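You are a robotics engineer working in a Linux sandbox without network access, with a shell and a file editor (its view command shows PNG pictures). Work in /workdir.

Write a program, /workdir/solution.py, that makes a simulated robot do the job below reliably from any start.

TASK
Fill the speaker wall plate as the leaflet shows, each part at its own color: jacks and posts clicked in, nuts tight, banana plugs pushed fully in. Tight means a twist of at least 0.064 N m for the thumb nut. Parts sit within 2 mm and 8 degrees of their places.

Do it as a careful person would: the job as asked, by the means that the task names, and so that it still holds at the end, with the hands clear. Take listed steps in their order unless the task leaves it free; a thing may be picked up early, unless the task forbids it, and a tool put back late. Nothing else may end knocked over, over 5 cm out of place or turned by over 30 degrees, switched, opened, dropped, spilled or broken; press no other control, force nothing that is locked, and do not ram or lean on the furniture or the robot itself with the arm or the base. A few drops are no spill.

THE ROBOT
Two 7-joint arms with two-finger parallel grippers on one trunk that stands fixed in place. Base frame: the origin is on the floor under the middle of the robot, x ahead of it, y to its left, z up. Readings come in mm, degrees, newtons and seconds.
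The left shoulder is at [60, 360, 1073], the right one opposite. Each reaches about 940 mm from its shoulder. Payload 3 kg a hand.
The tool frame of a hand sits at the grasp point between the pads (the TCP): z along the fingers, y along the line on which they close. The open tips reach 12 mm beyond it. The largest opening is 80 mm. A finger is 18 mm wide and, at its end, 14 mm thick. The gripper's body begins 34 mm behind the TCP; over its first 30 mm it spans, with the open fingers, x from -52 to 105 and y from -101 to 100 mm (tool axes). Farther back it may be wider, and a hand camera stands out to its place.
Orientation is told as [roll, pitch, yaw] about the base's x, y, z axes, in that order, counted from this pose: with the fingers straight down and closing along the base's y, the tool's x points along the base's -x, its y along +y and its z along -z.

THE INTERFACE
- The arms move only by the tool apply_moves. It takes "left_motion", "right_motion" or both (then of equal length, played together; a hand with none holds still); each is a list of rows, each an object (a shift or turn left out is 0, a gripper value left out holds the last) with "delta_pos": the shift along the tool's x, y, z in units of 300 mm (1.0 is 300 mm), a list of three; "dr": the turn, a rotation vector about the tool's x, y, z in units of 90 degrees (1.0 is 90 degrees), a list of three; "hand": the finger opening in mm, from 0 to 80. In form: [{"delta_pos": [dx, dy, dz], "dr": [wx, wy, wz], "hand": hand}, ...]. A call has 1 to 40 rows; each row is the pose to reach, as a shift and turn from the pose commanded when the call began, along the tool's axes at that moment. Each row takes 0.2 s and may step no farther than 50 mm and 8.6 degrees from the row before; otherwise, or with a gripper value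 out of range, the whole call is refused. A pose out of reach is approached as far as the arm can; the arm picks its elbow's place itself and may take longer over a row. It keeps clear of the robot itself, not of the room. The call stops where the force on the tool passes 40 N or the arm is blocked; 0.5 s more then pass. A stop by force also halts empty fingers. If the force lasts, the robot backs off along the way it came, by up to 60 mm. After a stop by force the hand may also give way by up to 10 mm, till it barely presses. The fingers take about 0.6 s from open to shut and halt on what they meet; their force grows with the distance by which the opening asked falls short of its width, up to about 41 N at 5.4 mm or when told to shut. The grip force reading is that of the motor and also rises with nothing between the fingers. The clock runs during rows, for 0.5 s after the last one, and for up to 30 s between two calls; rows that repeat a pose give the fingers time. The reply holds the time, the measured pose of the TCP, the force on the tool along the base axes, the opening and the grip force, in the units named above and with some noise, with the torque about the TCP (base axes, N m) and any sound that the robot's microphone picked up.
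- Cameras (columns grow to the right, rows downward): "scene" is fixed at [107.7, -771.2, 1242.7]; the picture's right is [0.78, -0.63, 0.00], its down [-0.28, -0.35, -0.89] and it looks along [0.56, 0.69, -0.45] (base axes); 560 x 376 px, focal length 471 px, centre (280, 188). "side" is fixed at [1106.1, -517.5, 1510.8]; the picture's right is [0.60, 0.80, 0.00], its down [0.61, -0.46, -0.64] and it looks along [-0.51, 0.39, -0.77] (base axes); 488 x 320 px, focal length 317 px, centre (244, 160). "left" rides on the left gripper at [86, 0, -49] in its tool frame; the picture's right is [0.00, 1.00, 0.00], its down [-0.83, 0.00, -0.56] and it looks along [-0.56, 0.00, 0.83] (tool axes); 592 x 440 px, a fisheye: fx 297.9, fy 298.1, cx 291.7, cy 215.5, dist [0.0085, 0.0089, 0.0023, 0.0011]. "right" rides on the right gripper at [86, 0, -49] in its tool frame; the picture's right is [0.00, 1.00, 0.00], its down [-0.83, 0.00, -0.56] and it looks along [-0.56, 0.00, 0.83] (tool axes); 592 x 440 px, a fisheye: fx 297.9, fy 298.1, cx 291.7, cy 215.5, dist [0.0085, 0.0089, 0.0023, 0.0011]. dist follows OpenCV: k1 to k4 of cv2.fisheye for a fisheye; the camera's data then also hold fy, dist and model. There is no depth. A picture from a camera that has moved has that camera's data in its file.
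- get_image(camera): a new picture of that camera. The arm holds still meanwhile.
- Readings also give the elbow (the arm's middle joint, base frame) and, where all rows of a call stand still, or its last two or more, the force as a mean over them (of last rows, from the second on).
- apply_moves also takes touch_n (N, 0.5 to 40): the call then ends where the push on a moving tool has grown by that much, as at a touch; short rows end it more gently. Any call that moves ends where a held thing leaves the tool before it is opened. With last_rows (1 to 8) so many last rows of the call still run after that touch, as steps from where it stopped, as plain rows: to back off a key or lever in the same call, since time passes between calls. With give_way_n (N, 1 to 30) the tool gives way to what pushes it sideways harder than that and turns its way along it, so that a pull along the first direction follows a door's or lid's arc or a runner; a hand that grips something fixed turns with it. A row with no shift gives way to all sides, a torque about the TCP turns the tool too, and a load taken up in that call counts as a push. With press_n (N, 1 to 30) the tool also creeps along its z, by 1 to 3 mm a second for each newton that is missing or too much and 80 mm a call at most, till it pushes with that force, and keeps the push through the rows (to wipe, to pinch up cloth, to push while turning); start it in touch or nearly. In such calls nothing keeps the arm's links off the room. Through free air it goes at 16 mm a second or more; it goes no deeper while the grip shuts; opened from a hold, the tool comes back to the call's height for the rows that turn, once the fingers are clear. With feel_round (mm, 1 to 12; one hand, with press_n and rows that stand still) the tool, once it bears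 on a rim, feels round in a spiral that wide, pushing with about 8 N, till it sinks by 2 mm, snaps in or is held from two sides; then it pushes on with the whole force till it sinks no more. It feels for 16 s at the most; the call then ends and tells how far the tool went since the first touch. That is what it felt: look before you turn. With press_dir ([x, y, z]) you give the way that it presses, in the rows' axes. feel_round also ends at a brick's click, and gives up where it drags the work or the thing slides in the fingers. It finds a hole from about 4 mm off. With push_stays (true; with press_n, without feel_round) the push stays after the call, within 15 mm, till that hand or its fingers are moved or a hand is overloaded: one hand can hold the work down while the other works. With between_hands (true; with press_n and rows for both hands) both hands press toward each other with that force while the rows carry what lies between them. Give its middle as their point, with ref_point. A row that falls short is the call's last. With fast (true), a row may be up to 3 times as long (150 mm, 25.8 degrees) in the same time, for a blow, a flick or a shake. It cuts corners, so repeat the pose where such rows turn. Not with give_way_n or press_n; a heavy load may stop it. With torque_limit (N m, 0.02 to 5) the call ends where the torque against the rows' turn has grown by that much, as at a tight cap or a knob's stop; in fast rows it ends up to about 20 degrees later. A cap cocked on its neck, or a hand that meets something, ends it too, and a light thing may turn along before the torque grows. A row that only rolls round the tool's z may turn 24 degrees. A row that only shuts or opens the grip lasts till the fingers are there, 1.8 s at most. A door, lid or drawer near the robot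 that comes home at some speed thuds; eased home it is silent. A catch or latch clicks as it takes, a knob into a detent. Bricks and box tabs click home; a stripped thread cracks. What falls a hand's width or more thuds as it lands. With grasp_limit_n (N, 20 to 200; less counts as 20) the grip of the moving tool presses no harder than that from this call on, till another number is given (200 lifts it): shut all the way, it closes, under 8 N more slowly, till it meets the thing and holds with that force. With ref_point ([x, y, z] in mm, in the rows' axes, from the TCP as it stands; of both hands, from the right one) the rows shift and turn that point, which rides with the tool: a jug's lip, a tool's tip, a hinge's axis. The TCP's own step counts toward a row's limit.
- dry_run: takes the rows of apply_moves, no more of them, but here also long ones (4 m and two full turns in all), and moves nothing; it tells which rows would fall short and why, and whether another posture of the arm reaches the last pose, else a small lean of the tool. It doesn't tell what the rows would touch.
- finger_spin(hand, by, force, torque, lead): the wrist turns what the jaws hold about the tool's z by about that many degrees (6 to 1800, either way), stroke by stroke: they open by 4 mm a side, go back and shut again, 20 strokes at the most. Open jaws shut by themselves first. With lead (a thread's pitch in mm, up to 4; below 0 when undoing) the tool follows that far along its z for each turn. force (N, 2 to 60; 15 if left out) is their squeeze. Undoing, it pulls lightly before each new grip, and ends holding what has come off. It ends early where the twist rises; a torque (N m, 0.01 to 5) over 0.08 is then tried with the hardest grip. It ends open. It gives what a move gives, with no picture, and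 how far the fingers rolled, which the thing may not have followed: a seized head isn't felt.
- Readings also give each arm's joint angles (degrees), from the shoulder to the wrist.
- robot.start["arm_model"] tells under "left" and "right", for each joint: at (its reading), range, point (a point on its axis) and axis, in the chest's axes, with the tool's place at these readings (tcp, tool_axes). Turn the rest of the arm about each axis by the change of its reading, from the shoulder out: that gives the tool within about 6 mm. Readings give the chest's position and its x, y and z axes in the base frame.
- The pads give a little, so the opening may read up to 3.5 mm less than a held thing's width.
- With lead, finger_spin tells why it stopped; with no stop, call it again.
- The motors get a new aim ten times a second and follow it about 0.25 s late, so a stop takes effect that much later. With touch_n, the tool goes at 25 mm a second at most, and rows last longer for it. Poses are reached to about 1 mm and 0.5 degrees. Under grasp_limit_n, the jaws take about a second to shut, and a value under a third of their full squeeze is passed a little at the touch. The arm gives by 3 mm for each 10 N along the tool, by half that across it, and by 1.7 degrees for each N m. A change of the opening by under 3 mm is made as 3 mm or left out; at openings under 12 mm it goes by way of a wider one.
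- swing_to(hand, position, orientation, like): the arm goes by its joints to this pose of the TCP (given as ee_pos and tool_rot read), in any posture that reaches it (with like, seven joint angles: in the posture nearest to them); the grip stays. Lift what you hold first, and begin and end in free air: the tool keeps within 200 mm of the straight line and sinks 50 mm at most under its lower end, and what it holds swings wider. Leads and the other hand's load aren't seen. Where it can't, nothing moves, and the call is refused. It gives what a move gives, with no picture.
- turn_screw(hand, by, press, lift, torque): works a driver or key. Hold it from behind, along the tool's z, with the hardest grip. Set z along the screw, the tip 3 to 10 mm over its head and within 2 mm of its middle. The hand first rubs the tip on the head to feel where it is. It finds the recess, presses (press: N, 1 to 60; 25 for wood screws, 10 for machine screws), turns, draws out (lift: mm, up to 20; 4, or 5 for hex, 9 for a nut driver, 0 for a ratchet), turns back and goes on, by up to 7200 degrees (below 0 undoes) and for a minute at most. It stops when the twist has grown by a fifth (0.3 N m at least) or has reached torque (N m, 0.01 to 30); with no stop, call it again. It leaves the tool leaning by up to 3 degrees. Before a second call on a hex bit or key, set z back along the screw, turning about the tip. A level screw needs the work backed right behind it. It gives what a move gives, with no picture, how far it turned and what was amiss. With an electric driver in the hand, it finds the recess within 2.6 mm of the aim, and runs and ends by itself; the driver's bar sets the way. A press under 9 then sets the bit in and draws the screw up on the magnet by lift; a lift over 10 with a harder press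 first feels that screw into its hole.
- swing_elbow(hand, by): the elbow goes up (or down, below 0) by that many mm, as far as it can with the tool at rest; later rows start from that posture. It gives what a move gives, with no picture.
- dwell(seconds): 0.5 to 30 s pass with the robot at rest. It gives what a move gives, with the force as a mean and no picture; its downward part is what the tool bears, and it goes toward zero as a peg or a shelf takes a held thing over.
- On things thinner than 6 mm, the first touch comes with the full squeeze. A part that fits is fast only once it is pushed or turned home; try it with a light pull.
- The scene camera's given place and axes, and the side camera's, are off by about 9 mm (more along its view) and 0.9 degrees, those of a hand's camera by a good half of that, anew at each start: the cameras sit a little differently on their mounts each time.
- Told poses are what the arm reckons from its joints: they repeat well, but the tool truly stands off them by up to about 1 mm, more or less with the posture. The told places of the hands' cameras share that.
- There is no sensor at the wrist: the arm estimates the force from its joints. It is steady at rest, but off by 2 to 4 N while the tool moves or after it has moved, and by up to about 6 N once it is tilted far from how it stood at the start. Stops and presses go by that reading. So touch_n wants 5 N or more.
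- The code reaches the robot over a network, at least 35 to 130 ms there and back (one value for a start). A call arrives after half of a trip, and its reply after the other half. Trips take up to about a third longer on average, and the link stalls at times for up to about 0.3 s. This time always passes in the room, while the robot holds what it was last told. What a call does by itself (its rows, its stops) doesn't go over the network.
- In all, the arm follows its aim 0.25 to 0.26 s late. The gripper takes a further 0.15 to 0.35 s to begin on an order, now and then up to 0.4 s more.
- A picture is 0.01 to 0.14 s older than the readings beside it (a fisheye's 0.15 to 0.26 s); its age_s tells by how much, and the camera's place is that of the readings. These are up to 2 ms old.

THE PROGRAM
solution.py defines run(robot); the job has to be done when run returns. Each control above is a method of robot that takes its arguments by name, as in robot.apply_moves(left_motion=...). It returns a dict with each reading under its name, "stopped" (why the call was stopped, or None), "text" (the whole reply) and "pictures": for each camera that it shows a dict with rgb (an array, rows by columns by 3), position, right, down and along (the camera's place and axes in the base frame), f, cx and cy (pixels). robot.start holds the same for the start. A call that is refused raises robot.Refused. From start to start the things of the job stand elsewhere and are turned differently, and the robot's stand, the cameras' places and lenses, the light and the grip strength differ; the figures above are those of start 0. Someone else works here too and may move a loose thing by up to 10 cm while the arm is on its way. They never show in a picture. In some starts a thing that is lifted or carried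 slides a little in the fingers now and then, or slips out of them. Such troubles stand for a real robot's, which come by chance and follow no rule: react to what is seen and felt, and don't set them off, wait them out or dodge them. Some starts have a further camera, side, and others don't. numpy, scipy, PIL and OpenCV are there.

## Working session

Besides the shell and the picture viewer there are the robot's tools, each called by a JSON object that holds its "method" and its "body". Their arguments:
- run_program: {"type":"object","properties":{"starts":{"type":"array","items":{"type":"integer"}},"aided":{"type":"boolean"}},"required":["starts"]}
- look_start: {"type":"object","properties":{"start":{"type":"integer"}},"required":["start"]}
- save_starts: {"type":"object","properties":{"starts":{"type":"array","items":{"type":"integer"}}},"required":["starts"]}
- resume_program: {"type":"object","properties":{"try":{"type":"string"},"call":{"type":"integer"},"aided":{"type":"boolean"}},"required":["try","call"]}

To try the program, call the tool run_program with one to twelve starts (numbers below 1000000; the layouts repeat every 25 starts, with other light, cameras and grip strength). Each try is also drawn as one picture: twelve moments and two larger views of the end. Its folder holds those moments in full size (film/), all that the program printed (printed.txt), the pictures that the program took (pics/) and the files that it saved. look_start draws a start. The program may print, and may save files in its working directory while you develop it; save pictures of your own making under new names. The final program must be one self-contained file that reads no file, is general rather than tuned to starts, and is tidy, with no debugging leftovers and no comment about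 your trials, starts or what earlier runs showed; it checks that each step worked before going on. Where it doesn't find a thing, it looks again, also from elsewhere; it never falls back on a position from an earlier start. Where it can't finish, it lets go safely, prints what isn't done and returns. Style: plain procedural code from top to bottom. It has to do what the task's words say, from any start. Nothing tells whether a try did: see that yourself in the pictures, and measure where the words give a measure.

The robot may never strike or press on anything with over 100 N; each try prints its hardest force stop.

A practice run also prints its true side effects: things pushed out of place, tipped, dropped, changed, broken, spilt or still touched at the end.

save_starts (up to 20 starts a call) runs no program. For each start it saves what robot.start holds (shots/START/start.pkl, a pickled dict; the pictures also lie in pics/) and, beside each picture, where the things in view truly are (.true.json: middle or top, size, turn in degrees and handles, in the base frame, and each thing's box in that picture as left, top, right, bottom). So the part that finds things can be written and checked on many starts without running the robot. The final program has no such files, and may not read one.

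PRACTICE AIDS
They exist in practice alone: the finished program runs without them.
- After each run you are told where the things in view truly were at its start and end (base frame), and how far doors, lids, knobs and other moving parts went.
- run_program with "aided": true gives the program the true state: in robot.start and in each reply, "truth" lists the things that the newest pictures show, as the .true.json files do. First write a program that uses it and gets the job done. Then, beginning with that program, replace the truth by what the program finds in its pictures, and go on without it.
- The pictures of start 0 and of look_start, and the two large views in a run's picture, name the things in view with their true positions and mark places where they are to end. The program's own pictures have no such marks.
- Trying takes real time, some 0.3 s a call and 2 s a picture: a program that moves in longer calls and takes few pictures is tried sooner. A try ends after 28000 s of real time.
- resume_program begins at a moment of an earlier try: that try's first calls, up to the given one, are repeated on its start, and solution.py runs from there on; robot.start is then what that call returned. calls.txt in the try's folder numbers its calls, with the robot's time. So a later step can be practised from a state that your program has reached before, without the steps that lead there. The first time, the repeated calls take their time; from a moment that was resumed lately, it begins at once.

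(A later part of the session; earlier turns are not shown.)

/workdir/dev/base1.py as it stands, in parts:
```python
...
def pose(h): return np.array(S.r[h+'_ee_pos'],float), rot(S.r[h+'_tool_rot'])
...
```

{"method": "run_program", "body": {"starts": [22,0,3,5,8,11,13,17,18,20,21,6], "aided": true}}

```text
start 22: the program ran to its end; ended at 776 s after 344 calls; force stops 0; side effects: none; picture: runs/034_start22/film.png
truly, at the start (base frame, mm): insulating bushing middle [567.0, -68.0, 747.0], turned -163.0 degrees; banana plug middle [710.0, -463.0, 767.0], turned -90.0 degrees; insulating bushing middle [564.0, 4.0, 747.0], turned 175.0 degrees; banana plug middle [710.0, -371.0, 767.0], turned -90.0 degrees; insulating bushing middle [508.0, 40.0, 747.0], turned 159.0 degrees; banana plug middle [710.0, -509.0, 767.0], turned -90.0 degrees; insulating bushing middle [816.0, 40.0, 747.0], turned -178.0 degrees; banana plug middle [710.0, -417.0, 767.0], turned -90.0 degrees; binding post middle [675.0, 37.0, 762.0], turned -90.0 degrees; thumb nut middle [512.0, -320.0, 748.0], turned 2.0 degrees; binding post middle [675.0, 129.0, 762.0], turned -90.0 degrees; thumb nut middle [594.0, -532.0, 748.0], turned -78.0 degrees; binding post middle [715.0, -21.0, 749.0], turned -123.0 degrees; thumb nut middle [516.0, -240.0, 748.0], turned -178.0 degrees; binding post middle [675.0, 83.0, 762.0], turned -90.0 degrees; thumb nut middle [558.0, -376.0, 748.0], turned 110.0 degrees
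truly, at the end (base frame, mm): insulating bushing middle [567.0, -68.0, 747.0], turned -163.0 degrees; banana plug middle [710.0, -463.0, 767.0], turned -90.0 degrees; insulating bushing middle [564.0, 4.0, 747.0], turned 175.0 degrees; banana plug middle [710.0, -371.0, 767.0], turned -90.0 degrees; insulating bushing middle [508.0, 40.0, 747.0], turned 159.0 degrees; banana plug middle [710.0, -509.0, 767.0], turned -90.0 degrees; insulating bushing middle [816.0, 40.0, 747.0], turned -178.0 degrees; banana plug middle [710.0, -417.0, 767.0], turned -90.0 degrees; binding post middle [675.0, 37.0, 762.0], turned -90.0 degrees; thumb nut middle [512.0, -320.0, 748.0], turned 2.0 degrees; binding post middle [675.0, 129.0, 762.0], turned -90.0 degrees; thumb nut middle [594.0, -532.0, 748.0], turned -78.0 degrees; binding post middle [715.0, -21.0, 749.0], turned -123.0 degrees; thumb nut middle [516.0, -240.0, 748.0], turned -178.0 degrees; binding post middle [675.0, 83.0, 762.0], turned -90.0 degrees; thumb nut middle [558.0, -376.0, 748.0], turned 110.0 degrees
there is no way to take hold of the jack
there is no way to take hold of the jack
there is no way to take hold of the jack
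there is no way to take hold of the jack
there is no way to take hold of the jack
there is no way to take hold of the jack
stopped for debugging

start 0: the simulator could not run this start; take another

start 3: the simulator could not run this start; take another

start 5: the program ran to its end; ended at 1668 s after 865 calls; force stops 1, the hardest at 40 N; side effects: none; picture: runs/034_start5/film.png
truly, at the start (base frame, mm): insulating bushing middle [379.0, 109.0, 747.0], turned -168.0 degrees; banana plug middle [560.0, -413.0, 767.0], turned -90.0 degrees; insulating bushing middle [642.0, 186.0, 747.0], turned 23.0 degrees; banana plug middle [560.0, -321.0, 767.0], turned -90.0 degrees; insulating bushing middle [636.0, -149.0, 747.0], turned 49.0 degrees; banana plug middle [560.0, -459.0, 767.0], turned -90.0 degrees; insulating bushing middle [420.0, 37.0, 747.0], turned -167.0 degrees; banana plug middle [560.0, -367.0, 767.0], turned -90.0 degrees; binding post middle [572.0, 81.0, 749.0], turned -87.0 degrees; thumb nut middle [606.0, -341.0, 748.0], turned -125.0 degrees; binding post middle [481.0, 95.0, 749.0], turned -117.0 degrees; thumb nut middle [445.0, -560.0, 748.0], turned 64.0 degrees; binding post middle [525.0, 41.0, 762.0], turned -90.0 degrees; thumb nut middle [506.0, -312.0, 748.0], turned 93.0 degrees; binding post middle [525.0, 133.0, 762.0], turned -90.0 degrees; thumb nut middle [427.0, -413.0, 748.0], turned -11.0 degrees
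truly, at the end (base frame, mm): insulating bushing middle [512.0, -88.0, 786.0], turned -160.0 degrees; banana plug middle [560.0, -413.0, 767.0], turned -90.0 degrees; insulating bushing middle [560.0, -88.0, 786.0], turned -29.0 degrees; banana plug middle [560.0, -321.0, 767.0], turned -90.0 degrees; insulating bushing middle [512.0, -192.0, 786.0], turned 54.0 degrees; banana plug middle [560.0, -459.0, 767.0], turned -90.0 degrees; insulating bushing middle [560.0, -192.0, 786.0], turned -150.0 degrees; banana plug middle [560.0, -367.0, 767.0], turned -90.0 degrees; binding post middle [512.0, -88.0, 794.0], turned -130.0 degrees; thumb nut middle [512.0, -192.0, 811.0], turned -81.0 degrees; binding post middle [512.0, -192.0, 794.0], turned -154.0 degrees; thumb nut middle [445.0, -560.0, 748.0], turned 64.0 degrees; binding post middle [560.0, -192.0, 794.0], turned -108.0 degrees; thumb nut middle [506.0, -312.0, 748.0], turned 93.0 degrees; binding post middle [560.0, -88.0, 794.0], turned -116.0 degrees; thumb nut middle [427.0, -413.0, 748.0], turned -11.0 degrees
the jack is not where it was
the top of the jack is 12 mm from where it belongs
the post is no longer between the fingers
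the nut does not come tight
stopped by the real-time guard

start 8: the simulator could not run this start; take another

start 11: the program did not end by itself; ended at 82 s after 52 calls; force stops 0; side effects: none; picture: runs/034_start11/film.png
truly, at the start (base frame, mm): insulating bushing middle [518.0, -145.0, 747.0], turned 147.0 degrees; banana plug middle [660.0, -513.0, 767.0], turned -90.0 degrees; insulating bushing middle [498.0, 59.0, 747.0], turned -34.0 degrees; banana plug middle [660.0, -421.0, 767.0], turned -90.0 degrees; insulating bushing middle [497.0, -255.0, 747.0], turned 162.0 degrees; banana plug middle [660.0, -559.0, 767.0], turned -90.0 degrees; insulating bushing middle [718.0, 99.0, 747.0], turned 127.0 degrees; banana plug middle [660.0, -467.0, 767.0], turned -90.0 degrees; binding post middle [625.0, -13.0, 762.0], turned -90.0 degrees; thumb nut middle [446.0, -396.0, 748.0], turned -53.0 degrees; binding post middle [580.0, 82.0, 749.0], turned 63.0 degrees; thumb nut middle [723.0, -477.0, 748.0], turned -179.0 degrees; binding post middle [661.0, -36.0, 749.0], turned 61.0 degrees; thumb nut middle [548.0, -353.0, 748.0], turned -152.0 degrees; binding post middle [655.0, 47.0, 749.0], turned -119.0 degrees; thumb nut middle [608.0, -566.0, 748.0], turned -60.0 degrees
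truly, at the end (base frame, mm): insulating bushing middle [518.0, -145.0, 747.0], turned 147.0 degrees; banana plug middle [660.0, -513.0, 767.0], turned -90.0 degrees; insulating bushing middle [498.0, 59.0, 747.0], turned -34.0 degrees; banana plug middle [660.0, -421.0, 767.0], turned -90.0 degrees; insulating bushing middle [497.0, -255.0, 747.0], turned 162.0 degrees; banana plug middle [660.0, -559.0, 767.0], turned -90.0 degrees; insulating bushing middle [718.0, 99.0, 747.0], turned 127.0 degrees; banana plug middle [660.0, -467.0, 767.0], turned -90.0 degrees; binding post middle [625.0, -13.0, 762.0], turned -90.0 degrees; thumb nut middle [446.0, -396.0, 748.0], turned -53.0 degrees; binding post middle [580.0, 82.0, 749.0], turned 63.0 degrees; thumb nut middle [723.0, -477.0, 748.0], turned -179.0 degrees; binding post middle [661.0, -36.0, 749.0], turned 61.0 degrees; thumb nut middle [548.0, -353.0, 748.0], turned -152.0 degrees; binding post middle [655.0, 47.0, 749.0], turned -119.0 degrees; thumb nut middle [608.0, -566.0, 748.0], turned -60.0 degrees

start 13: the simulator could not run this start; take another

start 17: the program did not end by itself; ended at 81 s after 52 calls; force stops 0; side effects: none; picture: runs/034_start17/film.png
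truly, at the start (base frame, mm): insulating bushing middle [690.0, -49.0, 747.0], turned 136.0 degrees; banana plug middle [610.0, -363.0, 767.0], turned -90.0 degrees; insulating bushing middle [755.0, 198.0, 747.0], turned 132.0 degrees; banana plug middle [610.0, -271.0, 767.0], turned -90.0 degrees; insulating bushing middle [403.0, -77.0, 747.0], turned -84.0 degrees; banana plug middle [610.0, -409.0, 767.0], turned -90.0 degrees; insulating bushing middle [539.0, 84.0, 747.0], turned -45.0 degrees; banana plug middle [610.0, -317.0, 767.0], turned -90.0 degrees; binding post middle [575.0, 137.0, 762.0], turned -90.0 degrees; thumb nut middle [671.0, -245.0, 748.0], turned 7.0 degrees; binding post middle [575.0, 229.0, 762.0], turned -90.0 degrees; thumb nut middle [409.0, -299.0, 748.0], turned -177.0 degrees; binding post middle [570.0, 36.0, 749.0], turned -10.0 degrees; thumb nut middle [565.0, -252.0, 748.0], turned 139.0 degrees; binding post middle [610.0, 208.0, 749.0], turned -131.0 degrees; thumb nut middle [493.0, -297.0, 748.0], turned -25.0 degrees
truly, at the end (base frame, mm): insulating bushing middle [690.0, -49.0, 747.0], turned 136.0 degrees; banana plug middle [610.0, -363.0, 767.0], turned -90.0 degrees; insulating bushing middle [755.0, 198.0, 747.0], turned 132.0 degrees; banana plug middle [610.0, -271.0, 767.0], turned -90.0 degrees; insulating bushing middle [403.0, -77.0, 747.0], turned -84.0 degrees; banana plug middle [610.0, -409.0, 767.0], turned -90.0 degrees; insulating bushing middle [539.0, 84.0, 747.0], turned -45.0 degrees; banana plug middle [610.0, -317.0, 767.0], turned -90.0 degrees; binding post middle [575.0, 137.0, 762.0], turned -90.0 degrees; thumb nut middle [671.0, -245.0, 748.0], turned 7.0 degrees; binding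 post middle [575.0, 229.0, 762.0], turned -90.0 degrees; thumb nut middle [409.0, -299.0, 748.0], turned -177.0 degrees; binding post middle [570.0, 36.0, 749.0], turned -10.0 degrees; thumb nut middle [565.0, -252.0, 748.0], turned 139.0 degrees; binding post middle [610.0, 208.0, 749.0], turned -131.0 degrees; thumb nut middle [493.0, -297.0, 748.0], turned -25.0 degrees

start 18: the program ran to its end; ended at 1742 s after 895 calls; force stops 0; side effects: none; picture: runs/034_start18/film.png
truly, at the start (base frame, mm): insulating bushing middle [632.0, 140.0, 747.0], turned -150.0 degrees; banana plug middle [510.0, -463.0, 767.0], turned -90.0 degrees; insulating bushing middle [611.0, 78.0, 747.0], turned 91.0 degrees; banana plug middle [510.0, -371.0, 767.0], turned -90.0 degrees; insulating bushing middle [608.0, -72.0, 747.0], turned 56.0 degrees; banana plug middle [510.0, -509.0, 767.0], turned -90.0 degrees; insulating bushing middle [375.0, -316.0, 747.0], turned 151.0 degrees; banana plug middle [510.0, -417.0, 767.0], turned -90.0 degrees; binding post middle [475.0, 37.0, 762.0], turned -90.0 degrees; thumb nut middle [377.0, -428.0, 748.0], turned -15.0 degrees; binding post middle [442.0, 156.0, 749.0], turned 13.0 degrees; thumb nut middle [556.0, -511.0, 748.0], turned -89.0 degrees; binding post middle [501.0, -9.0, 749.0], turned 97.0 degrees; thumb nut middle [533.0, -325.0, 748.0], turned 28.0 degrees; binding post middle [475.0, 83.0, 762.0], turned -90.0 degrees; thumb nut middle [448.0, -447.0, 748.0], turned -52.0 degrees
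truly, at the end (base frame, mm): insulating bushing middle [462.0, -138.0, 786.0], turned -159.0 degrees; banana plug middle [510.0, -463.0, 767.0], turned -90.0 degrees; insulating bushing middle [510.0, -242.0, 786.0], turned 115.0 degrees; banana plug middle [510.0, -371.0, 767.0], turned -90.0 degrees; insulating bushing middle [510.0, -138.0, 786.0], turned 60.0 degrees; banana plug middle [510.0, -509.0, 767.0], turned -90.0 degrees; insulating bushing middle [462.0, -242.0, 786.0], turned 172.0 degrees; banana plug middle [510.0, -417.0, 767.0], turned -90.0 degrees; binding post middle [462.0, -242.0, 794.0], turned -150.0 degrees; thumb nut middle [377.0, -428.0, 748.0], turned -15.0 degrees; binding post middle [462.0, -138.0, 794.0], turned 51.0 degrees; thumb nut middle [556.0, -511.0, 748.0], turned -89.0 degrees; binding post middle [510.0, -242.0, 794.0], turned 10.0 degrees; thumb nut middle [533.0, -325.0, 748.0], turned 28.0 degrees; binding post middle [510.0, -138.0, 794.0], turned -114.0 degrees; thumb nut middle [510.0, -138.0, 811.0], turned -15.0 degrees
the post is no longer between the fingers
the right hand met something 17 mm before its aim
the right hand met something 17 mm before its aim
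the right hand met something 17 mm before its aim
the nut does not come tight
stopped by the real-time guard

start 20: the simulator could not run this start; take another

start 21: the simulator could not run this start; take another

start 6: the simulator could not run this start; take another
```

```bash
cd /workdir; for d in runs/034*; do echo $d $(head -1 $d/log.txt) $(tail -1 $d/log.txt | cut -c1-100); done; cat runs/034_start11/printed.txt | tail -5; free -m; dmesg 2>/dev/null | tail -5; ps aux --sort=-rss | head -5 | cut -c1-150
```

```text
runs/034_start0 began 1798257697.9199176 26 t65/232 mv l 4 [714.4 119.3 891. ] e [-0. -0.3 0.1] 0.1 F [0.8, -0.6, -0.9] o 0.0
runs/034_start11 began 1798257612.3613324 51 t82/152 mv r 9 [ 744.9 -260.6 899.9] e [-0.7 0.1 -0.4] 0.3 F [-2.3, 2.2, -2.5] o 0.0
runs/034_start13 began 1798257614.6865478 51 t82/281 mv r 9 [ 595.5 -109.1 899.7] e [ 0.2 0.3 -0.8] 0.3 F [3.0, -0.3, 0.0] o 0.0
runs/034_start17 began 1798257612.1078823 51 t81/284 mv r 9 [ 696.1 -110.6 901.8] e [0.1 0.4 0.9] 0.1 F [1.1, -2.3, 0.4] o 0.0
runs/034_start18 began 1798257698.660719 895 t1742/3000 twist -0.05 [-0.36 -0.1 0. ]
runs/034_start20 began 1798257654.4730997 51 t86/277 mv r 9 [ 646.4 -159.8 900.2] e [ 0.5 0.1 -0.3] 0.2 F [2.5, 0.1, 0.3] o 0.0
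runs/034_start21 began 1798257695.9836323 24 t62/235 mv l 5 [505.7 210.6 891.5] e [0.3 0.6 0.5] 0.2 F [-1.2, 0.0, 0.3] o 0.0
runs/034_start22 began 1798257658.1514533 344 t776/1792 STEP goals 17 held [None, None]
runs/034_start3 began 1798257690.594728 34 t66/239 mv l 6 [808.9 151.2 929.6] e [ 0.2 -0.2 -0.4] 0.3 F [0.1, -0.7, 0.0] o 0.0
runs/034_start5 began 1798257657.8939648 865 t1668/3000 mv r 6 [ 511.6 -191. 837.4] e [-0.3 0.3 -0.1] 0.3 F [0.4, -0.5, 1.1] o 25.0 ['s
runs/034_start6 began 1798257657.9192662 45 t82/272 mv r 5 [ 674.6 -279.7 890.6] e [-0.1 -0.1 -0.1] 0.2 F [2.1, 1.5, 0.3] o 0.0
runs/034_start8 began 1798257614.8752658 51 t85/282 mv r 9 [ 596.1 -110.6 900.1] e [ 0.6 0. -0.4] 0.2 F [-0.6, -0.4, -0.3] o 0.0
               total        used        free      shared  buff/cache   available
Mem:            3984         363        3227          13         618        3621
Swap:              0           0           0
USER       PID %CPU %MEM    VSZ   RSS TTY      STAT START   TIME COMMAND
root         1  0.3  0.3  66604 13736 ?        S<Ll Dec25   2:56 /process_api --firecracker-init --addr 0.0.0.0:2024 --max-ws-buffer-size 32768 --bloc
agent    22424  0.0  0.1   7112  4220 ?        R    04:53   0:00 ps aux --sort=-rss
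agent    22426  0.0  0.0   7696  3356 ?        S    04:53   0:00 cut -c1-150
```

```bash
cd /workdir; grep -v "  mv" runs/034_start22/log.txt | cut -c1-200 | grep -v survey | sed -n 12,40p; grep -n "nut" runs/034_start18/log.txt | grep -v survey | head -3;  grep -v "  mv" runs/034_start18/log.txt | cut -c1-200 | awk '/option.*nut/{f=1} f' | head -75
```

```text
21 t46/82 calibrated left [ 686.12 -190.06  740.7 ] -0.3408798707861898 [ 2.5   0.51  3.78 -0.2  -1.29  0.2 ] [ 0.99  1.    1.01 -0.2  -0.02  0.22]
21 t46/82 calibrated right [ 686.12 -190.06  740.7 ] -0.3408798707861898 [ 0.12  1.23 -7.78  0.05 -0.5   0.2 ] [ 0.99  1.    1.01 -0.21 -0.02  0.23]
21 t46/83 colours (6, 7, 5) [3, 2, 3, 2]
52 t148/748 STEP goals 19 held [None, None]
53 t148/784 option right blue jack anyhow move [798. -75. 761.] lean 8 twist -32 open 31/18 cost 38.2 room 51
57 t184/797 again blue jack [119.1 113.    9.9] tilt 81 head -16 share 0.87 match 0.57 
58 t184/801 option right blue jack anyhow move [798. -75. 761.] lean 8 twist -38 open 30/18 cost 37.0 room 50
62 t193/812 STEP goals 19 held [None, ('jack', 'move')]
67 t204/833 STEP goals 19 held [None, None]
69 t210/842 option left blue jack foot hand over [ 524. -138.  755.] lean 0 twist 67 open 30/15 cost 11.1 room 248
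73 t217/855 again blue jack [-152.3   56.3    9.9] tilt 82 head 25 share 0.90 match 0.57 
74 t217/856 option left blue jack foot hand over [ 524. -137.  755.] lean 0 twist 71 open 30/15 cost 10.9 room 247
79 t227/868 STEP goals 19 held [('jack', 'hand over'), None]
82 t237/889 held jack match 0.39 shift [-1.25 -0.14  0.54] turn [-0.02  1.4  -0.01] tilt 43 
89 t253/917 STEP goals 19 held [None, ('jack', 'fit')]
92 t257/926 held jack match 0.61 shift [-0.66 -0.04  0.55] turn [ 0.06 -2.91 -0.04] tilt 3 
92 t257/926 marks 1.00 [ 0.05 -0.12  0.15] [ 0.02  0.   -0.03]
97 t265/938 lowered 9.9 [0.97 0.48 0.  ]
99 t268/943 STEP goals 19 held [None, None]
102 t270/947 marks 1.00 [0.13 0.22 0.07] [ 0.02 -0.01 -0.03]
104 t274/953 top of jack 6.5
106 t279/961 clicked at 0.7
107 t280/963 STEP goals 18 held [None, None]
109 t287/972 option left green jack anyhow move [843.  89. 758.] lean 24 twist -31 open 32/19 cost 40.1 room 63
113 t294/984 again green jack [149.8 290.    9.9] tilt 83 head 135 share 0.72 match 0.36 
114 t294/985 option left green jack anyhow move [844.  93. 758.] lean 24 twist -29 open 30/18 cost 36.2 room 65
118 t302/995 STEP goals 18 held [('jack', 'move'), None]
123 t315/1017 STEP goals 18 held [None, None]
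124 t315/1020 option left green jack foot hand over [ 517. -132.  755.] lean 0 twist 107 open 30/15 cost 13.4 room 249
588:532 t1117/2214 option right red nut top fit [ 448. -448.  760.] lean 0 twist -2 open 29/17 cost 0.8 room 70
591:536 t1125/2223 again red nut [ -40.2 -255.6    0.2] tilt 0 head 0 share 0.80 match 0.66 | true off [ 0.9 -0.2 -1.4] tilt 0 yaw 128.0
592:537 t1125/2225 option right red nut top fit [ 447. -447.  760.] lean 0 twist -2 open 29/17 cost 0.2 room 71
532 t1117/2214 option right red nut top fit [ 448. -448.  760.] lean 0 twist -2 open 29/17 cost 0.8 room 70
536 t1125/2223 again red nut [ -40.2 -255.6    0.2] tilt 0 head 0 share 0.80 match 0.66 | true off [ 0.9 -0.2 -1.4] tilt 0 yaw 128.0
537 t1125/2225 option right red nut top fit [ 447. -447.  760.] lean 0 twist -2 open 29/17 cost 0.2 room 71
542 t1136/2234 STEP goals 8 held [None, ('nut', 'fit')]
545 t1140/2245 held nut match 0.47 shift [-0.09  0.09 -0.44] turn [-0.01 -5.29 -0.  ] tilt 5 | true off [ 1.7  1.6 -1.7] tilt 1 yaw 164.0
545 t1140/2245 marks 0.96 [ 0.59  0.1  -0.19] [ 0.01 -0.    0.03]
550 t1148/2255 lowered 13.5 [0.71 0.21 0.  ]
552 t1153/2264 felt 4.6 [-0.44 -0.33  0.  ]
554 t1156/2268 STEP goals 8 held [None, None]
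557 t1158/2271 marks 0.95 [ 0.87 -0.08 -0.02] [ 0.01 -0.    0.08]
559 t1163/2276 top of nut 2.2
567 t1175/2291 rubbed 1.8 [ 0.01 -0.06  0.  ]
575 t1189/2307 rubbed 1.4 [ 0.11 -0.16  0.  ]
580 t1198/2317 rubbed 1.3 [ 0.11 -0.06  0.  ]
586 t1210/2331 rubbed 1.1 [-0.39 -0.36  0.  ]
594 t1223/2350 twist -0.03 [-0.09  0.04  0.  ]
601 t1235/2365 twist 0.01 [0.21 0.14 0.  ]
607 t1246/2382 twist -0.01 [0.21 0.24 0.  ]
613 t1257/2394 rubbed 1.1 [ 0.11 -0.36  0.  ]
618 t1266/2404 rubbed 0.7 [ 0.01 -0.06  0.  ]
623 t1276/2415 rubbed 0.9 [0.01 0.24 0.  ]
631 t1290/2433 twist 0.04 [0.11 0.04 0.  ]
637 t1300/2449 twist -0.01 [-0.09  0.04  0.  ]
643 t1311/2464 twist 0.00 [-0.09  0.04  0.  ]
649 t1322/2475 rubbed 0.8 [-0.29  0.24  0.  ]
654 t1331/2487 rubbed 0.8 [0.41 0.04 0.  ]
662 t1346/2510 twist -0.01 [-0.09  0.14  0.  ]
668 t1356/2526 twist 0.00 [0.11 0.14 0.  ]
674 t1367/2540 twist -0.01 [0.21 0.14 0.  ]
682 t1380/2554 rubbed 0.3 [ 0.11 -0.16  0.  ]
688 t1390/2569 rubbed -0.3 [ 0.41 -0.26 -0.  ]
696 t1404/2586 twist 0.01 [0.01 0.34 0.  ]
702 t1415/2599 twist 0.00 [0.01 0.24 0.  ]
711 t1430/2619 twist -0.04 [ 0.41 -0.56 -0.  ]
719 t1442/2632 rubbed -0.7 [-0.09 -0.16 -0.  ]
728 t1458/2650 twist -0.01 [0.01 0.24 0.  ]
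734 t1468/2662 twist 0.05 [-0.09  0.24  0.  ]
742 t1482/2678 twist -0.01 [ 0.81 -0.36  0.  ]
743 t1483/2680 SETBACK the nut does not come tight
743 t1483/2680 STEP goals 8 held [None, None]
746 t1485/2684 marks 0.94 [ 0.92 -0.03  0.08] [ 0.01 -0.    0.04]
751 t1494/2691 top of nut -0.6
756 t1503/2700 rubbed -0.6 [-0.26 -0.5  -0.  ]
766 t1520/2722 twist -0.01 [-0.46  0.    0.  ]
775 t1534/2741 twist -0.05 [-0.66 -0.1   0.  ]
781 t1545/2757 twist -0.05 [-0.06  0.1   0.  ]
787 t1556/2769 rubbed -0.8 [ 0.04  0.2  -0.  ]
796 t1571/2787 twist -0.05 [-0.26  0.2   0.  ]
803 t1583/2802 twist -0.04 [0.04 0.3  0.  ]
809 t1594/2816 twist -0.05 [ 0.84 -0.2   0.  ]
815 t1605/2826 rubbed -0.7 [-0.36  0.3  -0.  ]
823 t1618/2843 twist 0.02 [-0.26  0.1   0.  ]
829 t1628/2856 twist -0.05 [-0.26  0.    0.  ]
836 t1640/2873 twist -0.01 [-0.46  0.1   0.  ]
845 t1655/2890 rubbed -1.0 [ 0.34 -0.5  -0.  ]
853 t1669/2908 twist -0.02 [-0.36 -0.1   0.  ]
859 t1680/2922 twist -0.02 [-0.26 -0.1   0.  ]
865 t1690/2937 twist -0.01 [-0.16  0.    0.  ]
872 t1702/2949 rubbed -1.0 [ 0.14 -0.3  -0.  ]
880 t1716/2966 twist -0.02 [0.54 0.3  0.  ]
886 t1727/2982 twist -0.01 [-0.06  0.3   0.  ]
895 t1742/3000 twist -0.05 [-0.36 -0.1   0.  ]
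```

```bash
cd /workdir; cat > dev/lg <<'E'
#!/bin/bash
# lg RUN FROM TO
awk -v a=$2 -v b=$3 '$1+0>=a && $1+0<=b' /workdir/runs/$1/log.txt | sed -e "s/the force on the tool changed[^']*//; s/the commanded pose[^']*//; s/'grasp_limit_n': /G/; s/'touch_n': /T/; s/  */ /g; s/stopped in row \([0-9]*\) ([a-z]* hand): /stop\1 /" | cut -c1-${4:-170}
E
chmod +x dev/lg; dev/lg 034_start18 550 607; grep heard runs/034_start18/log.txt | cut -c1-30,150-260
```

```text
550 t1148/2255 mv r 15 [ 512.2 -137.8 835.4] e [ 0.5 0. 19.7] 0.1 F [1.3, 0.3, 0.1] o 16.9 {T6} ["stop5 's line, as far along as the tool got"]
550 t1148/2255 lowered 13.5 [0.71 0.21 0. ]
551 t1152/2262 mv r 3 [ 511. -138.6 826.5] e [-1.2 -0.8 -8.9] 0.4 F [2.2, 0.9, 1.5] o 16.9 {'press_n': 6, 'feel_round': 3} ['the right tool went since the first touch: [-
552 t1153/2264 mv r 8 [ 511. -138.5 826.5] e [ 0. 0.1 10.6] 0.4 F [2.5, 0.8, 0.6] o 16.9 {T6} ["stop3 's line, as far along as the tool got"]
552 t1153/2264 felt 4.6 [-0.44 -0.33 0. ]
553 t1155/2266 mv r 1 [ 511. -138.5 826.5] e [0. 0. 0.] 0.4 F [2.5, 0.5, 0.7] o 25.1 {G200} 
554 t1156/2268 mv r 3 [ 510.8 -138.6 854.5] e [-0.2 -0.1 0. ] 0.4 F [1.1, 0.6, -2.1] o 25.1 
554 t1156/2268 STEP goals 8 held [None, None]
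556 t1158/2269 mv r 3 [ 509.1 -139.3 862. ] e [ 0. -0.5 -0. ] 0.3 F [1.1, 1.4, -0.4] o 0.0 
557 t1158/2271 marks 0.95 [ 0.87 -0.08 -0.02] [ 0.01 -0. 0.08]
558 t1160/2273 mv r 2 [ 510.1 -138.9 847.3] e [ 0.2 -0.1 0.3] 0.2 F [1.4, 0.4, -1.6] o 0.0 
559 t1163/2276 mv r 12 [ 509.6 -138.6 834.7] e [-0.4 0.3 5.5] 0.1 F [1.2, 1.2, -0.2] o 0.0 {T5} ["stop10 's line, as far along as the tool got"]
559 t1163/2276 top of nut 2.2
560 t1164/2278 mv r 2 [ 509.9 -138.5 840.2] e [ 0.3 0.1 -0.5] 0.1 F [0.8, 0.3, -1.5] o 0.0 
561 t1166/2279 mv r 6 [ 510.8 -139. 840.7] e [ 1.1 -0.4 0.2] 0.4 F [0.9, 1.4, -0.8] o 0.0 
562 t1167/2280 mv r 2 [ 510.5 -138.9 838.9] e [ 0.6 -0.1 0.2] 0.4 F [1.2, 1.3, -0.3] o 0.0 
563 t1169/2282 mv r 2 [ 510.4 -139.5 837.7] e [ 0.5 -0.7 -0.5] 0.3 F [2.1, 1.4, -0.9] o 0.0 
564 t1170/2283 mv r 2 [ 509.7 -139.3 837.7] e [-0.2 -0.5 0. ] 0.4 F [1.1, 1.6, -0.7] o 0.0 
565 t1171/2284 mv r 2 [ 510.2 -138.4 837.8] e [0.3 0.4 0.6] 0.3 F [0.4, 1.1, -1.6] o 0.0 
566 t1172/2286 mv r 2 [ 509.9 -138.4 834.4] e [-0.1 0.2 1.2] 0.2 F [0.6, 0.2, 1.1] o 0.0 
567 t1175/2291 mv r 11 [ 509.9 -138.9 834.3] e [-0.1 -0.3 1.1] 0.6 F [2.1, 1.1, 3.7] o 0.0 
567 t1175/2291 rubbed 1.8 [ 0.01 -0.06 0. ]
568 t1177/2292 mv r 2 [ 509.7 -138.9 839.2] e [-0.3 -0.3 0. ] 0.1 F [1.1, 1.7, -2.3] o 0.0 
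569 t1180/2295 mv r 10 [ 510. -138.1 839.6] e [0.1 0.7 0.4] 0.4 F [0.1, 1.3, -0.8] o 0.0 
570 t1181/2296 mv r 2 [ 510.2 -138.5 838.4] e [0.3 0.3 0.1] 0.4 F [1.5, 0.0, -1.1] o 0.0 
571 t1182/2297 mv r 2 [ 510.2 -138.5 837.2] e [ 0.3 0.3 -0.6] 0.4 F [1.0, 1.3, -0.4] o 0.0 
572 t1183/2299 mv r 2 [ 509.7 -139.3 837.6] e [-0.2 -0.5 0.3] 0.3 F [0.7, 1.5, -0.5] o 0.0 
573 t1184/2300 mv r 2 [ 510. -139.1 836.5] e [ 0.1 -0.3 -0.3] 0.3 F [0.6, 1.4, -1.2] o 0.0 
574 t1186/2302 mv r 2 [ 509.9 -139.1 834.3] e [-0. -0.1 1.9] 0.1 F [0.6, 0.3, 4.7] o 0.0 
575 t1189/2307 mv r 11 [ 510. -139. 833.9] e [ 0.1 -0. 1.5] 0.3 F [1.2, 1.6, 0.9] o 0.0 
575 t1189/2307 rubbed 1.4 [ 0.11 -0.16 0. ]
576 t1190/2309 mv r 2 [ 509.4 -139.2 838.1] e [-0.5 -0.2 -0.2] 0.1 F [1.3, 0.6, 0.1] o 0.0 
577 t1193/2311 mv r 10 [ 510.4 -139. 838.4] e [0.7 0.1 0.2] 0.2 F [2.6, 1.4, -0.5] o 0.0 
578 t1194/2313 mv r 2 [ 510.2 -138.9 838.4] e [ 0.3 -0.1 0.5] 0.1 F [2.5, 1.2, -0.4] o 0.0 
579 t1195/2314 mv r 2 [ 510. -138.8 833.9] e [-0. 0.1 0. ] 0.1 F [0.7, 2.5, -2.0] o 0.0 
580 t1198/2317 mv r 11 [ 510. -138.9 833.8] e [-0. -0. -0.1] 0.3 F [1.9, 1.4, 1.0] o 0.0 
580 t1198/2317 rubbed 1.3 [ 0.11 -0.06 0. ]
581 t1200/2319 mv r 2 [ 510. -139.1 840. ] e [-0. -0.2 0.1] 0.3 F [2.3, 1.0, -3.0] o 0.0 
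582 t1202/2321 mv r 10 [ 510. -138.2 839.6] e [-0. 0.8 -0.3] 0.2 F [1.4, 0.9, -2.3] o 0.0 
583 t1204/2322 mv r 2 [ 509.9 -138. 837.5] e [ 0. 0.8 -0.3] 0.2 F [1.0, 0.4, -1.2] o 0.0 
584 t1205/2324 mv r 2 [ 509.6 -139. 837.6] e [-0.3 -0.2 0.3] 0.2 F [1.8, 1.3, -1.0] o 0.0 
585 t1207/2326 mv r 2 [ 509.5 -139.1 833.8] e [-0.2 -0.2 0.6] 0.1 F [1.9, 1.7, 0.3] o 0.0 
586 t1210/2331 mv r 11 [ 509.5 -139.2 833.6] e [-0.2 -0.3 0.4] 0.2 F [0.2, 2.7, 0.5] o 0.0 
586 t1210/2331 rubbed 1.1 [-0.39 -0.36 0. ]
587 t1211/2333 mv r 2 [ 509.8 -139. 838.6] e [ 0.1 -0.1 -0.6] 0.1 F [0.5, 1.4, -1.6] o 25.1 
588 t1213/2335 mv r 6 [ 509.9 -139. 839. ] e [ 0.1 -0. 0.1] 0.2 F [2.3, 1.3, -2.1] o 25.1 
589 t1214/2336 mv r 2 [ 509.9 -139. 830.3] e [ 0. -0.2 -0. ] 0.1 F [0.9, -0.8, -2.0] o 25.1 
590 t1216/2338 mv r 1 [ 509.9 -138.9 830.4] e [0. 0. 0.1] 0.1 F [0.7, -0.5, -1.9] o 16.9 {G20} 
591 t1218/2343 mv r 7 [ 509.8 -138.8 830.4] e [-0.1 0.1 0.1] 0.2 F [1.4, 0.9, -1.5] o 16.9 
593 t1221/2348 mv r 1 [ 509.8 -138.8 830.4] e [-0.1 0.1 0.1] 0.2 F [1.2, 1.0, -1.7] o 25.1 {G200} 
594 t1223/2350 twist -0.03 [-0.09 0.04 0. ]
595 t1225/2351 mv r 4 [ 509.7 -138.1 830.5] e [-0.2 0.7 0.2] 0.1 F [0.9, 0.3, -1.5] o 25.1 
596 t1226/2353 mv r 2 [ 509.8 -138.5 829.4] e [-0.1 0.3 -0.4] 0.1 F [0.2, -0.5, -1.7] o 25.1 
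597 t1228/2355 mv r 1 [ 510.1 -138.7 829.6] e [ 0.3 -0. 0. ] 0.3 F [1.5, -0.6, -2.7] o 17.3 {G20} 
598 t1230/2359 mv r 7 [ 510.1 -138.7 829.5] e [ 0.3 -0. -0.1] 0.4 F [1.2, 2.5, -1.5] o 17.3 
600 t1233/2364 mv r 1 [ 510.1 -138.7 829.5] e [ 0.3 -0. -0.1] 0.3 F [1.4, 2.2, -1.5] o 25.3 {G200} 
601 t1235/2365 twist 0.01 [0.21 0.14 0. ]
602 t1237/2367 mv r 4 [ 510.1 -138.6 830.1] e [ 0.2 0.2 -0.2] 0.3 F [2.2, 0.4, -1.6] o 25.3 
603 t1238/2370 mv r 1 [ 510.1 -138.7 830.2] e [0.1 0. 0. ] 0.3 F [2.5, 1.8, -1.5] o 16.9 {G20} 
604 t1241/2374 mv r 7 [ 510.1 -138.6 830.2] e [0.1 0.1 0. ] 0.1 F [1.1, 0.4, -1.3] o 16.9 
606 t1244/2380 mv r 1 [ 510.1 -138.6 830.2] e [0.1 0.1 0. ] 0.1 F [0.9, 0.4, -1.5] o 25.1 {G200} 
607 t1246/2382 twist -0.01 [0.21 0.24 0. ]
105 t311/988   mv r 14 [ 482.5ht hand): the force on the tool changed by as much as was asked; the commanded pose now lies on the row's line,
159 t421/1155   mv l 14 [ 451.
215 t534/1329   mv r 15 [ 517.ht hand): the force on the tool changed by as much as was asked; the commanded pose now lies on the row's line,
351 t774/1716   mv r 11 [ 509.ght hand): the force on the tool changed by as much as was asked; the commanded pose now lies on the row's line
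371 t813/1778   mv l 11 [ 461.
387 t845/1826   mv r 24 [348.2 held thing left the tool; the commanded pose is now the measured one']
451 t974/2024   mv l 11 [ 462.
528 t1112/2203   mv r 11 [ 510
```

```bash
cd /workdir; dev/lg 034_start18 826 846;  grep -v "  mv" runs/034_start5/log.txt | cut -c1-200 | awk '/option.*nut/{f=1} f' | sed 's/  */ /g' | head -60
```

```text
826 t1623/2850 mv r 7 [ 509.7 -138.8 828.3] e [-0.2 -0.1 -0.2] 0.1 F [2.0, 2.2, 0.6] o 16.9 
828 t1627/2855 mv r 1 [ 509.7 -138.8 828.3] e [-0.2 -0.1 -0.2] 0.3 F [2.4, 1.8, 0.5] o 25.1 {G200} 
829 t1628/2856 twist -0.05 [-0.26 0. 0. ]
830 t1630/2857 mv r 4 [ 510.4 -138.7 828.9] e [0.4 0.1 0.3] 0.2 F [0.9, 0.7, -1.6] o 25.1 
831 t1631/2859 mv r 2 [ 510.1 -138.8 827.6] e [ 0.1 0. -0.5] 0.3 F [1.4, 1.1, -0.7] o 25.1 
832 t1633/2861 mv r 1 [ 510.1 -138.7 827.7] e [ 0.1 0.1 -0.1] 0.2 F [3.2, 4.8, -1.2] o 17.3 {G20} 
833 t1635/2864 mv r 7 [ 509.5 -138.7 827.9] e [-0.5 0.1 0. ] 0.2 F [0.9, 2.5, 0.4] o 16.9 
835 t1639/2871 mv r 1 [ 509.5 -138.7 827.9] e [-0.5 0.1 0. ] 0.2 F [1.1, 2.4, 0.3] o 25.1 {G200} 
836 t1640/2873 twist -0.01 [-0.46 0.1 0. ]
837 t1642/2874 mv r 2 [ 510.5 -139. 833.4] e [ 0.5 -0.2 -0.5] 0.2 F [-0.5, 1.3, 0.0] o 25.1 
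838 t1644/2876 mv r 2 [ 509.7 -139.1 839.9] e [-0.6 -0.2 0.3] 0.1 F [0.9, 1.4, 0.1] o 0.0 
839 t1646/2878 mv r 6 [ 510.2 -139.3 840.3] e [ 0.2 -0.3 0.5] 0.2 F [1.7, 1.6, -0.7] o 0.0 
840 t1647/2879 mv r 2 [ 510.1 -139.5 835.8] e [ 0.1 -0.7 -0.1] 0.3 F [2.0, 1.4, -0.4] o 0.0 
841 t1648/2880 mv r 2 [ 510.1 -139.4 835.9] e [ 0.1 -0.6 0.5] 0.2 F [1.4, 1.8, -0.1] o 0.0 
842 t1650/2882 mv r 2 [ 509.4 -138. 834.8] e [-0.6 0.8 -0.1] 0.2 F [1.9, 1.2, -1.0] o 0.0 
843 t1651/2883 mv r 2 [ 510.5 -138.3 834.8] e [0.5 0.5 0.4] 0.2 F [2.1, 1.2, -0.5] o 0.0 
844 t1652/2885 mv r 2 [ 510. -139. 831.5] e [-0.2 -0.4 1.2] 0.1 F [-0.4, 0.4, 3.9] o 0.0 
845 t1655/2890 mv r 11 [ 510.3 -139.3 831.6] e [ 0.1 -0.7 1.3] 0.7 F [0.7, 0.3, 6.8] o 0.0 
845 t1655/2890 rubbed -1.0 [ 0.34 -0.5 -0. ]
846 t1656/2891 mv r 2 [ 509.8 -138.6 836.2] e [-0.4 -0. -0.1] 0.2 F [1.3, 1.4, -0.5] o 25.1 
604 t1250/2462 option right black nut top fit [ 606. -340. 760.] lean 0 twist -2 open 29/17 cost 0.2 room 17
608 t1255/2470 again black nut [ 69.7 -200.9 0.2] tilt 1 head -0 share 0.75 match 0.47 | true off [ 0.3 -0.4 -1.6] tilt 0 yaw 55.0
609 t1255/2472 option right black nut top fit [ 606. -341. 760.] lean 0 twist -2 open 29/17 cost 0.3 room 17
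614 t1264/2483 STEP goals 8 held [None, ('nut', 'fit')]
617 t1268/2493 held nut match 0.43 shift [-0.44 -0.08 0.25] turn [-0.04 -1.31 -0. ] tilt 1 | true off [ 0.3 -0. -0.5] tilt 1 yaw 76.0
617 t1268/2493 marks 0.91 [-0.15 -0.43 0.12] [0. 0. 0.01]
619 t1273/2503 lowered 2.9 [0.18 0.02 0. ]
621 t1276/2506 STEP goals 8 held [None, None]
624 t1277/2510 marks 0.94 [-0.29 -0.01 -0.08] [-0. 0. 0.05]
626 t1281/2515 top of nut 2.0
631 t1290/2527 rubbed 2.0 [ 0.11 -0.04 0. ]
636 t1299/2538 rubbed 2.1 [-0.39 -0.04 0. ]
645 t1313/2558 twist 0.01 [-0.09 -0.04 0. ]
651 t1323/2575 twist 0.03 [-0.09 -0.04 0. ]
660 t1337/2590 twist 0.00 [ 0.11 -0.34 -0. ]
666 t1347/2599 rubbed 1.7 [-0.29 0.06 0. ]
671 t1356/2609 rubbed 1.9 [-0.09 -0.14 0. ]
681 t1371/2626 twist -0.02 [ 0.11 -0.14 0. ]
687 t1381/2639 twist 0.01 [ 0.01 -0.34 0. ]
693 t1392/2656 twist 0.03 [-0.29 -0.34 0. ]
700 t1403/2667 rubbed 1.7 [0.11 0.56 0. ]
706 t1413/2678 rubbed 1.3 [ 0.31 -0.04 0. ]
711 t1422/2688 rubbed 1.1 [-0.19 -0.14 0. ]
716 t1431/2697 rubbed 1.0 [0.21 0.76 0. ]
727 t1447/2717 twist -0.02 [-0.39 -0.24 0. ]
733 t1458/2729 twist -0.01 [ 0.21 -0.04 0. ]
742 t1472/2746 twist 0.00 [ 0.21 -0.04 0. ]
749 t1482/2761 rubbed 0.6 [-0.09 0.26 0. ]
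754 t1491/2771 rubbed 0.6 [0.51 0.36 0. ]
762 t1504/2791 rubbed -0.1 [ 0.11 -0.44 -0. ]
767 t1513/2802 rubbed -0.3 [ 0.31 0.56 -0. ]
778 t1529/2821 twist 0.01 [-0.19 0.06 0. ]
784 t1540/2835 twist 0.00 [ 0.31 -0.04 0. ]
790 t1550/2847 twist 0.06 [ 0.01 -0.14 0. ]
797 t1561/2862 rubbed -0.8 [ 0.01 0.06 -0. ]
807 t1576/2883 twist 0.01 [-0.09 -0.24 0. ]
816 t1590/2900 twist 0.01 [ 0.41 -0.14 -0. ]
822 t1600/2915 twist 0.00 [-0.39 -0.04 0. ]
823 t1602/2917 SETBACK the nut does not come tight
823 t1602/2917 STEP goals 8 held [None, None]
826 t1604/2921 marks 0.94 [-0.27 -0.14 -0.02] [-0.01 0. 0.01]
829 t1610/2926 top of nut -0.6
834 t1618/2936 rubbed -0.8 [ 0.22 0.77 -0. ]
843 t1633/2956 twist -0.01 [-0.08 -0.03 0. ]
849 t1643/2971 twist 0.01 [-0.08 -0.13 0. ]
857 t1655/2987 twist -0.03 [0.32 0.07 0. ]
863 t1665/2998 rubbed -0.8 [-0.18 0.67 -0. ]
```

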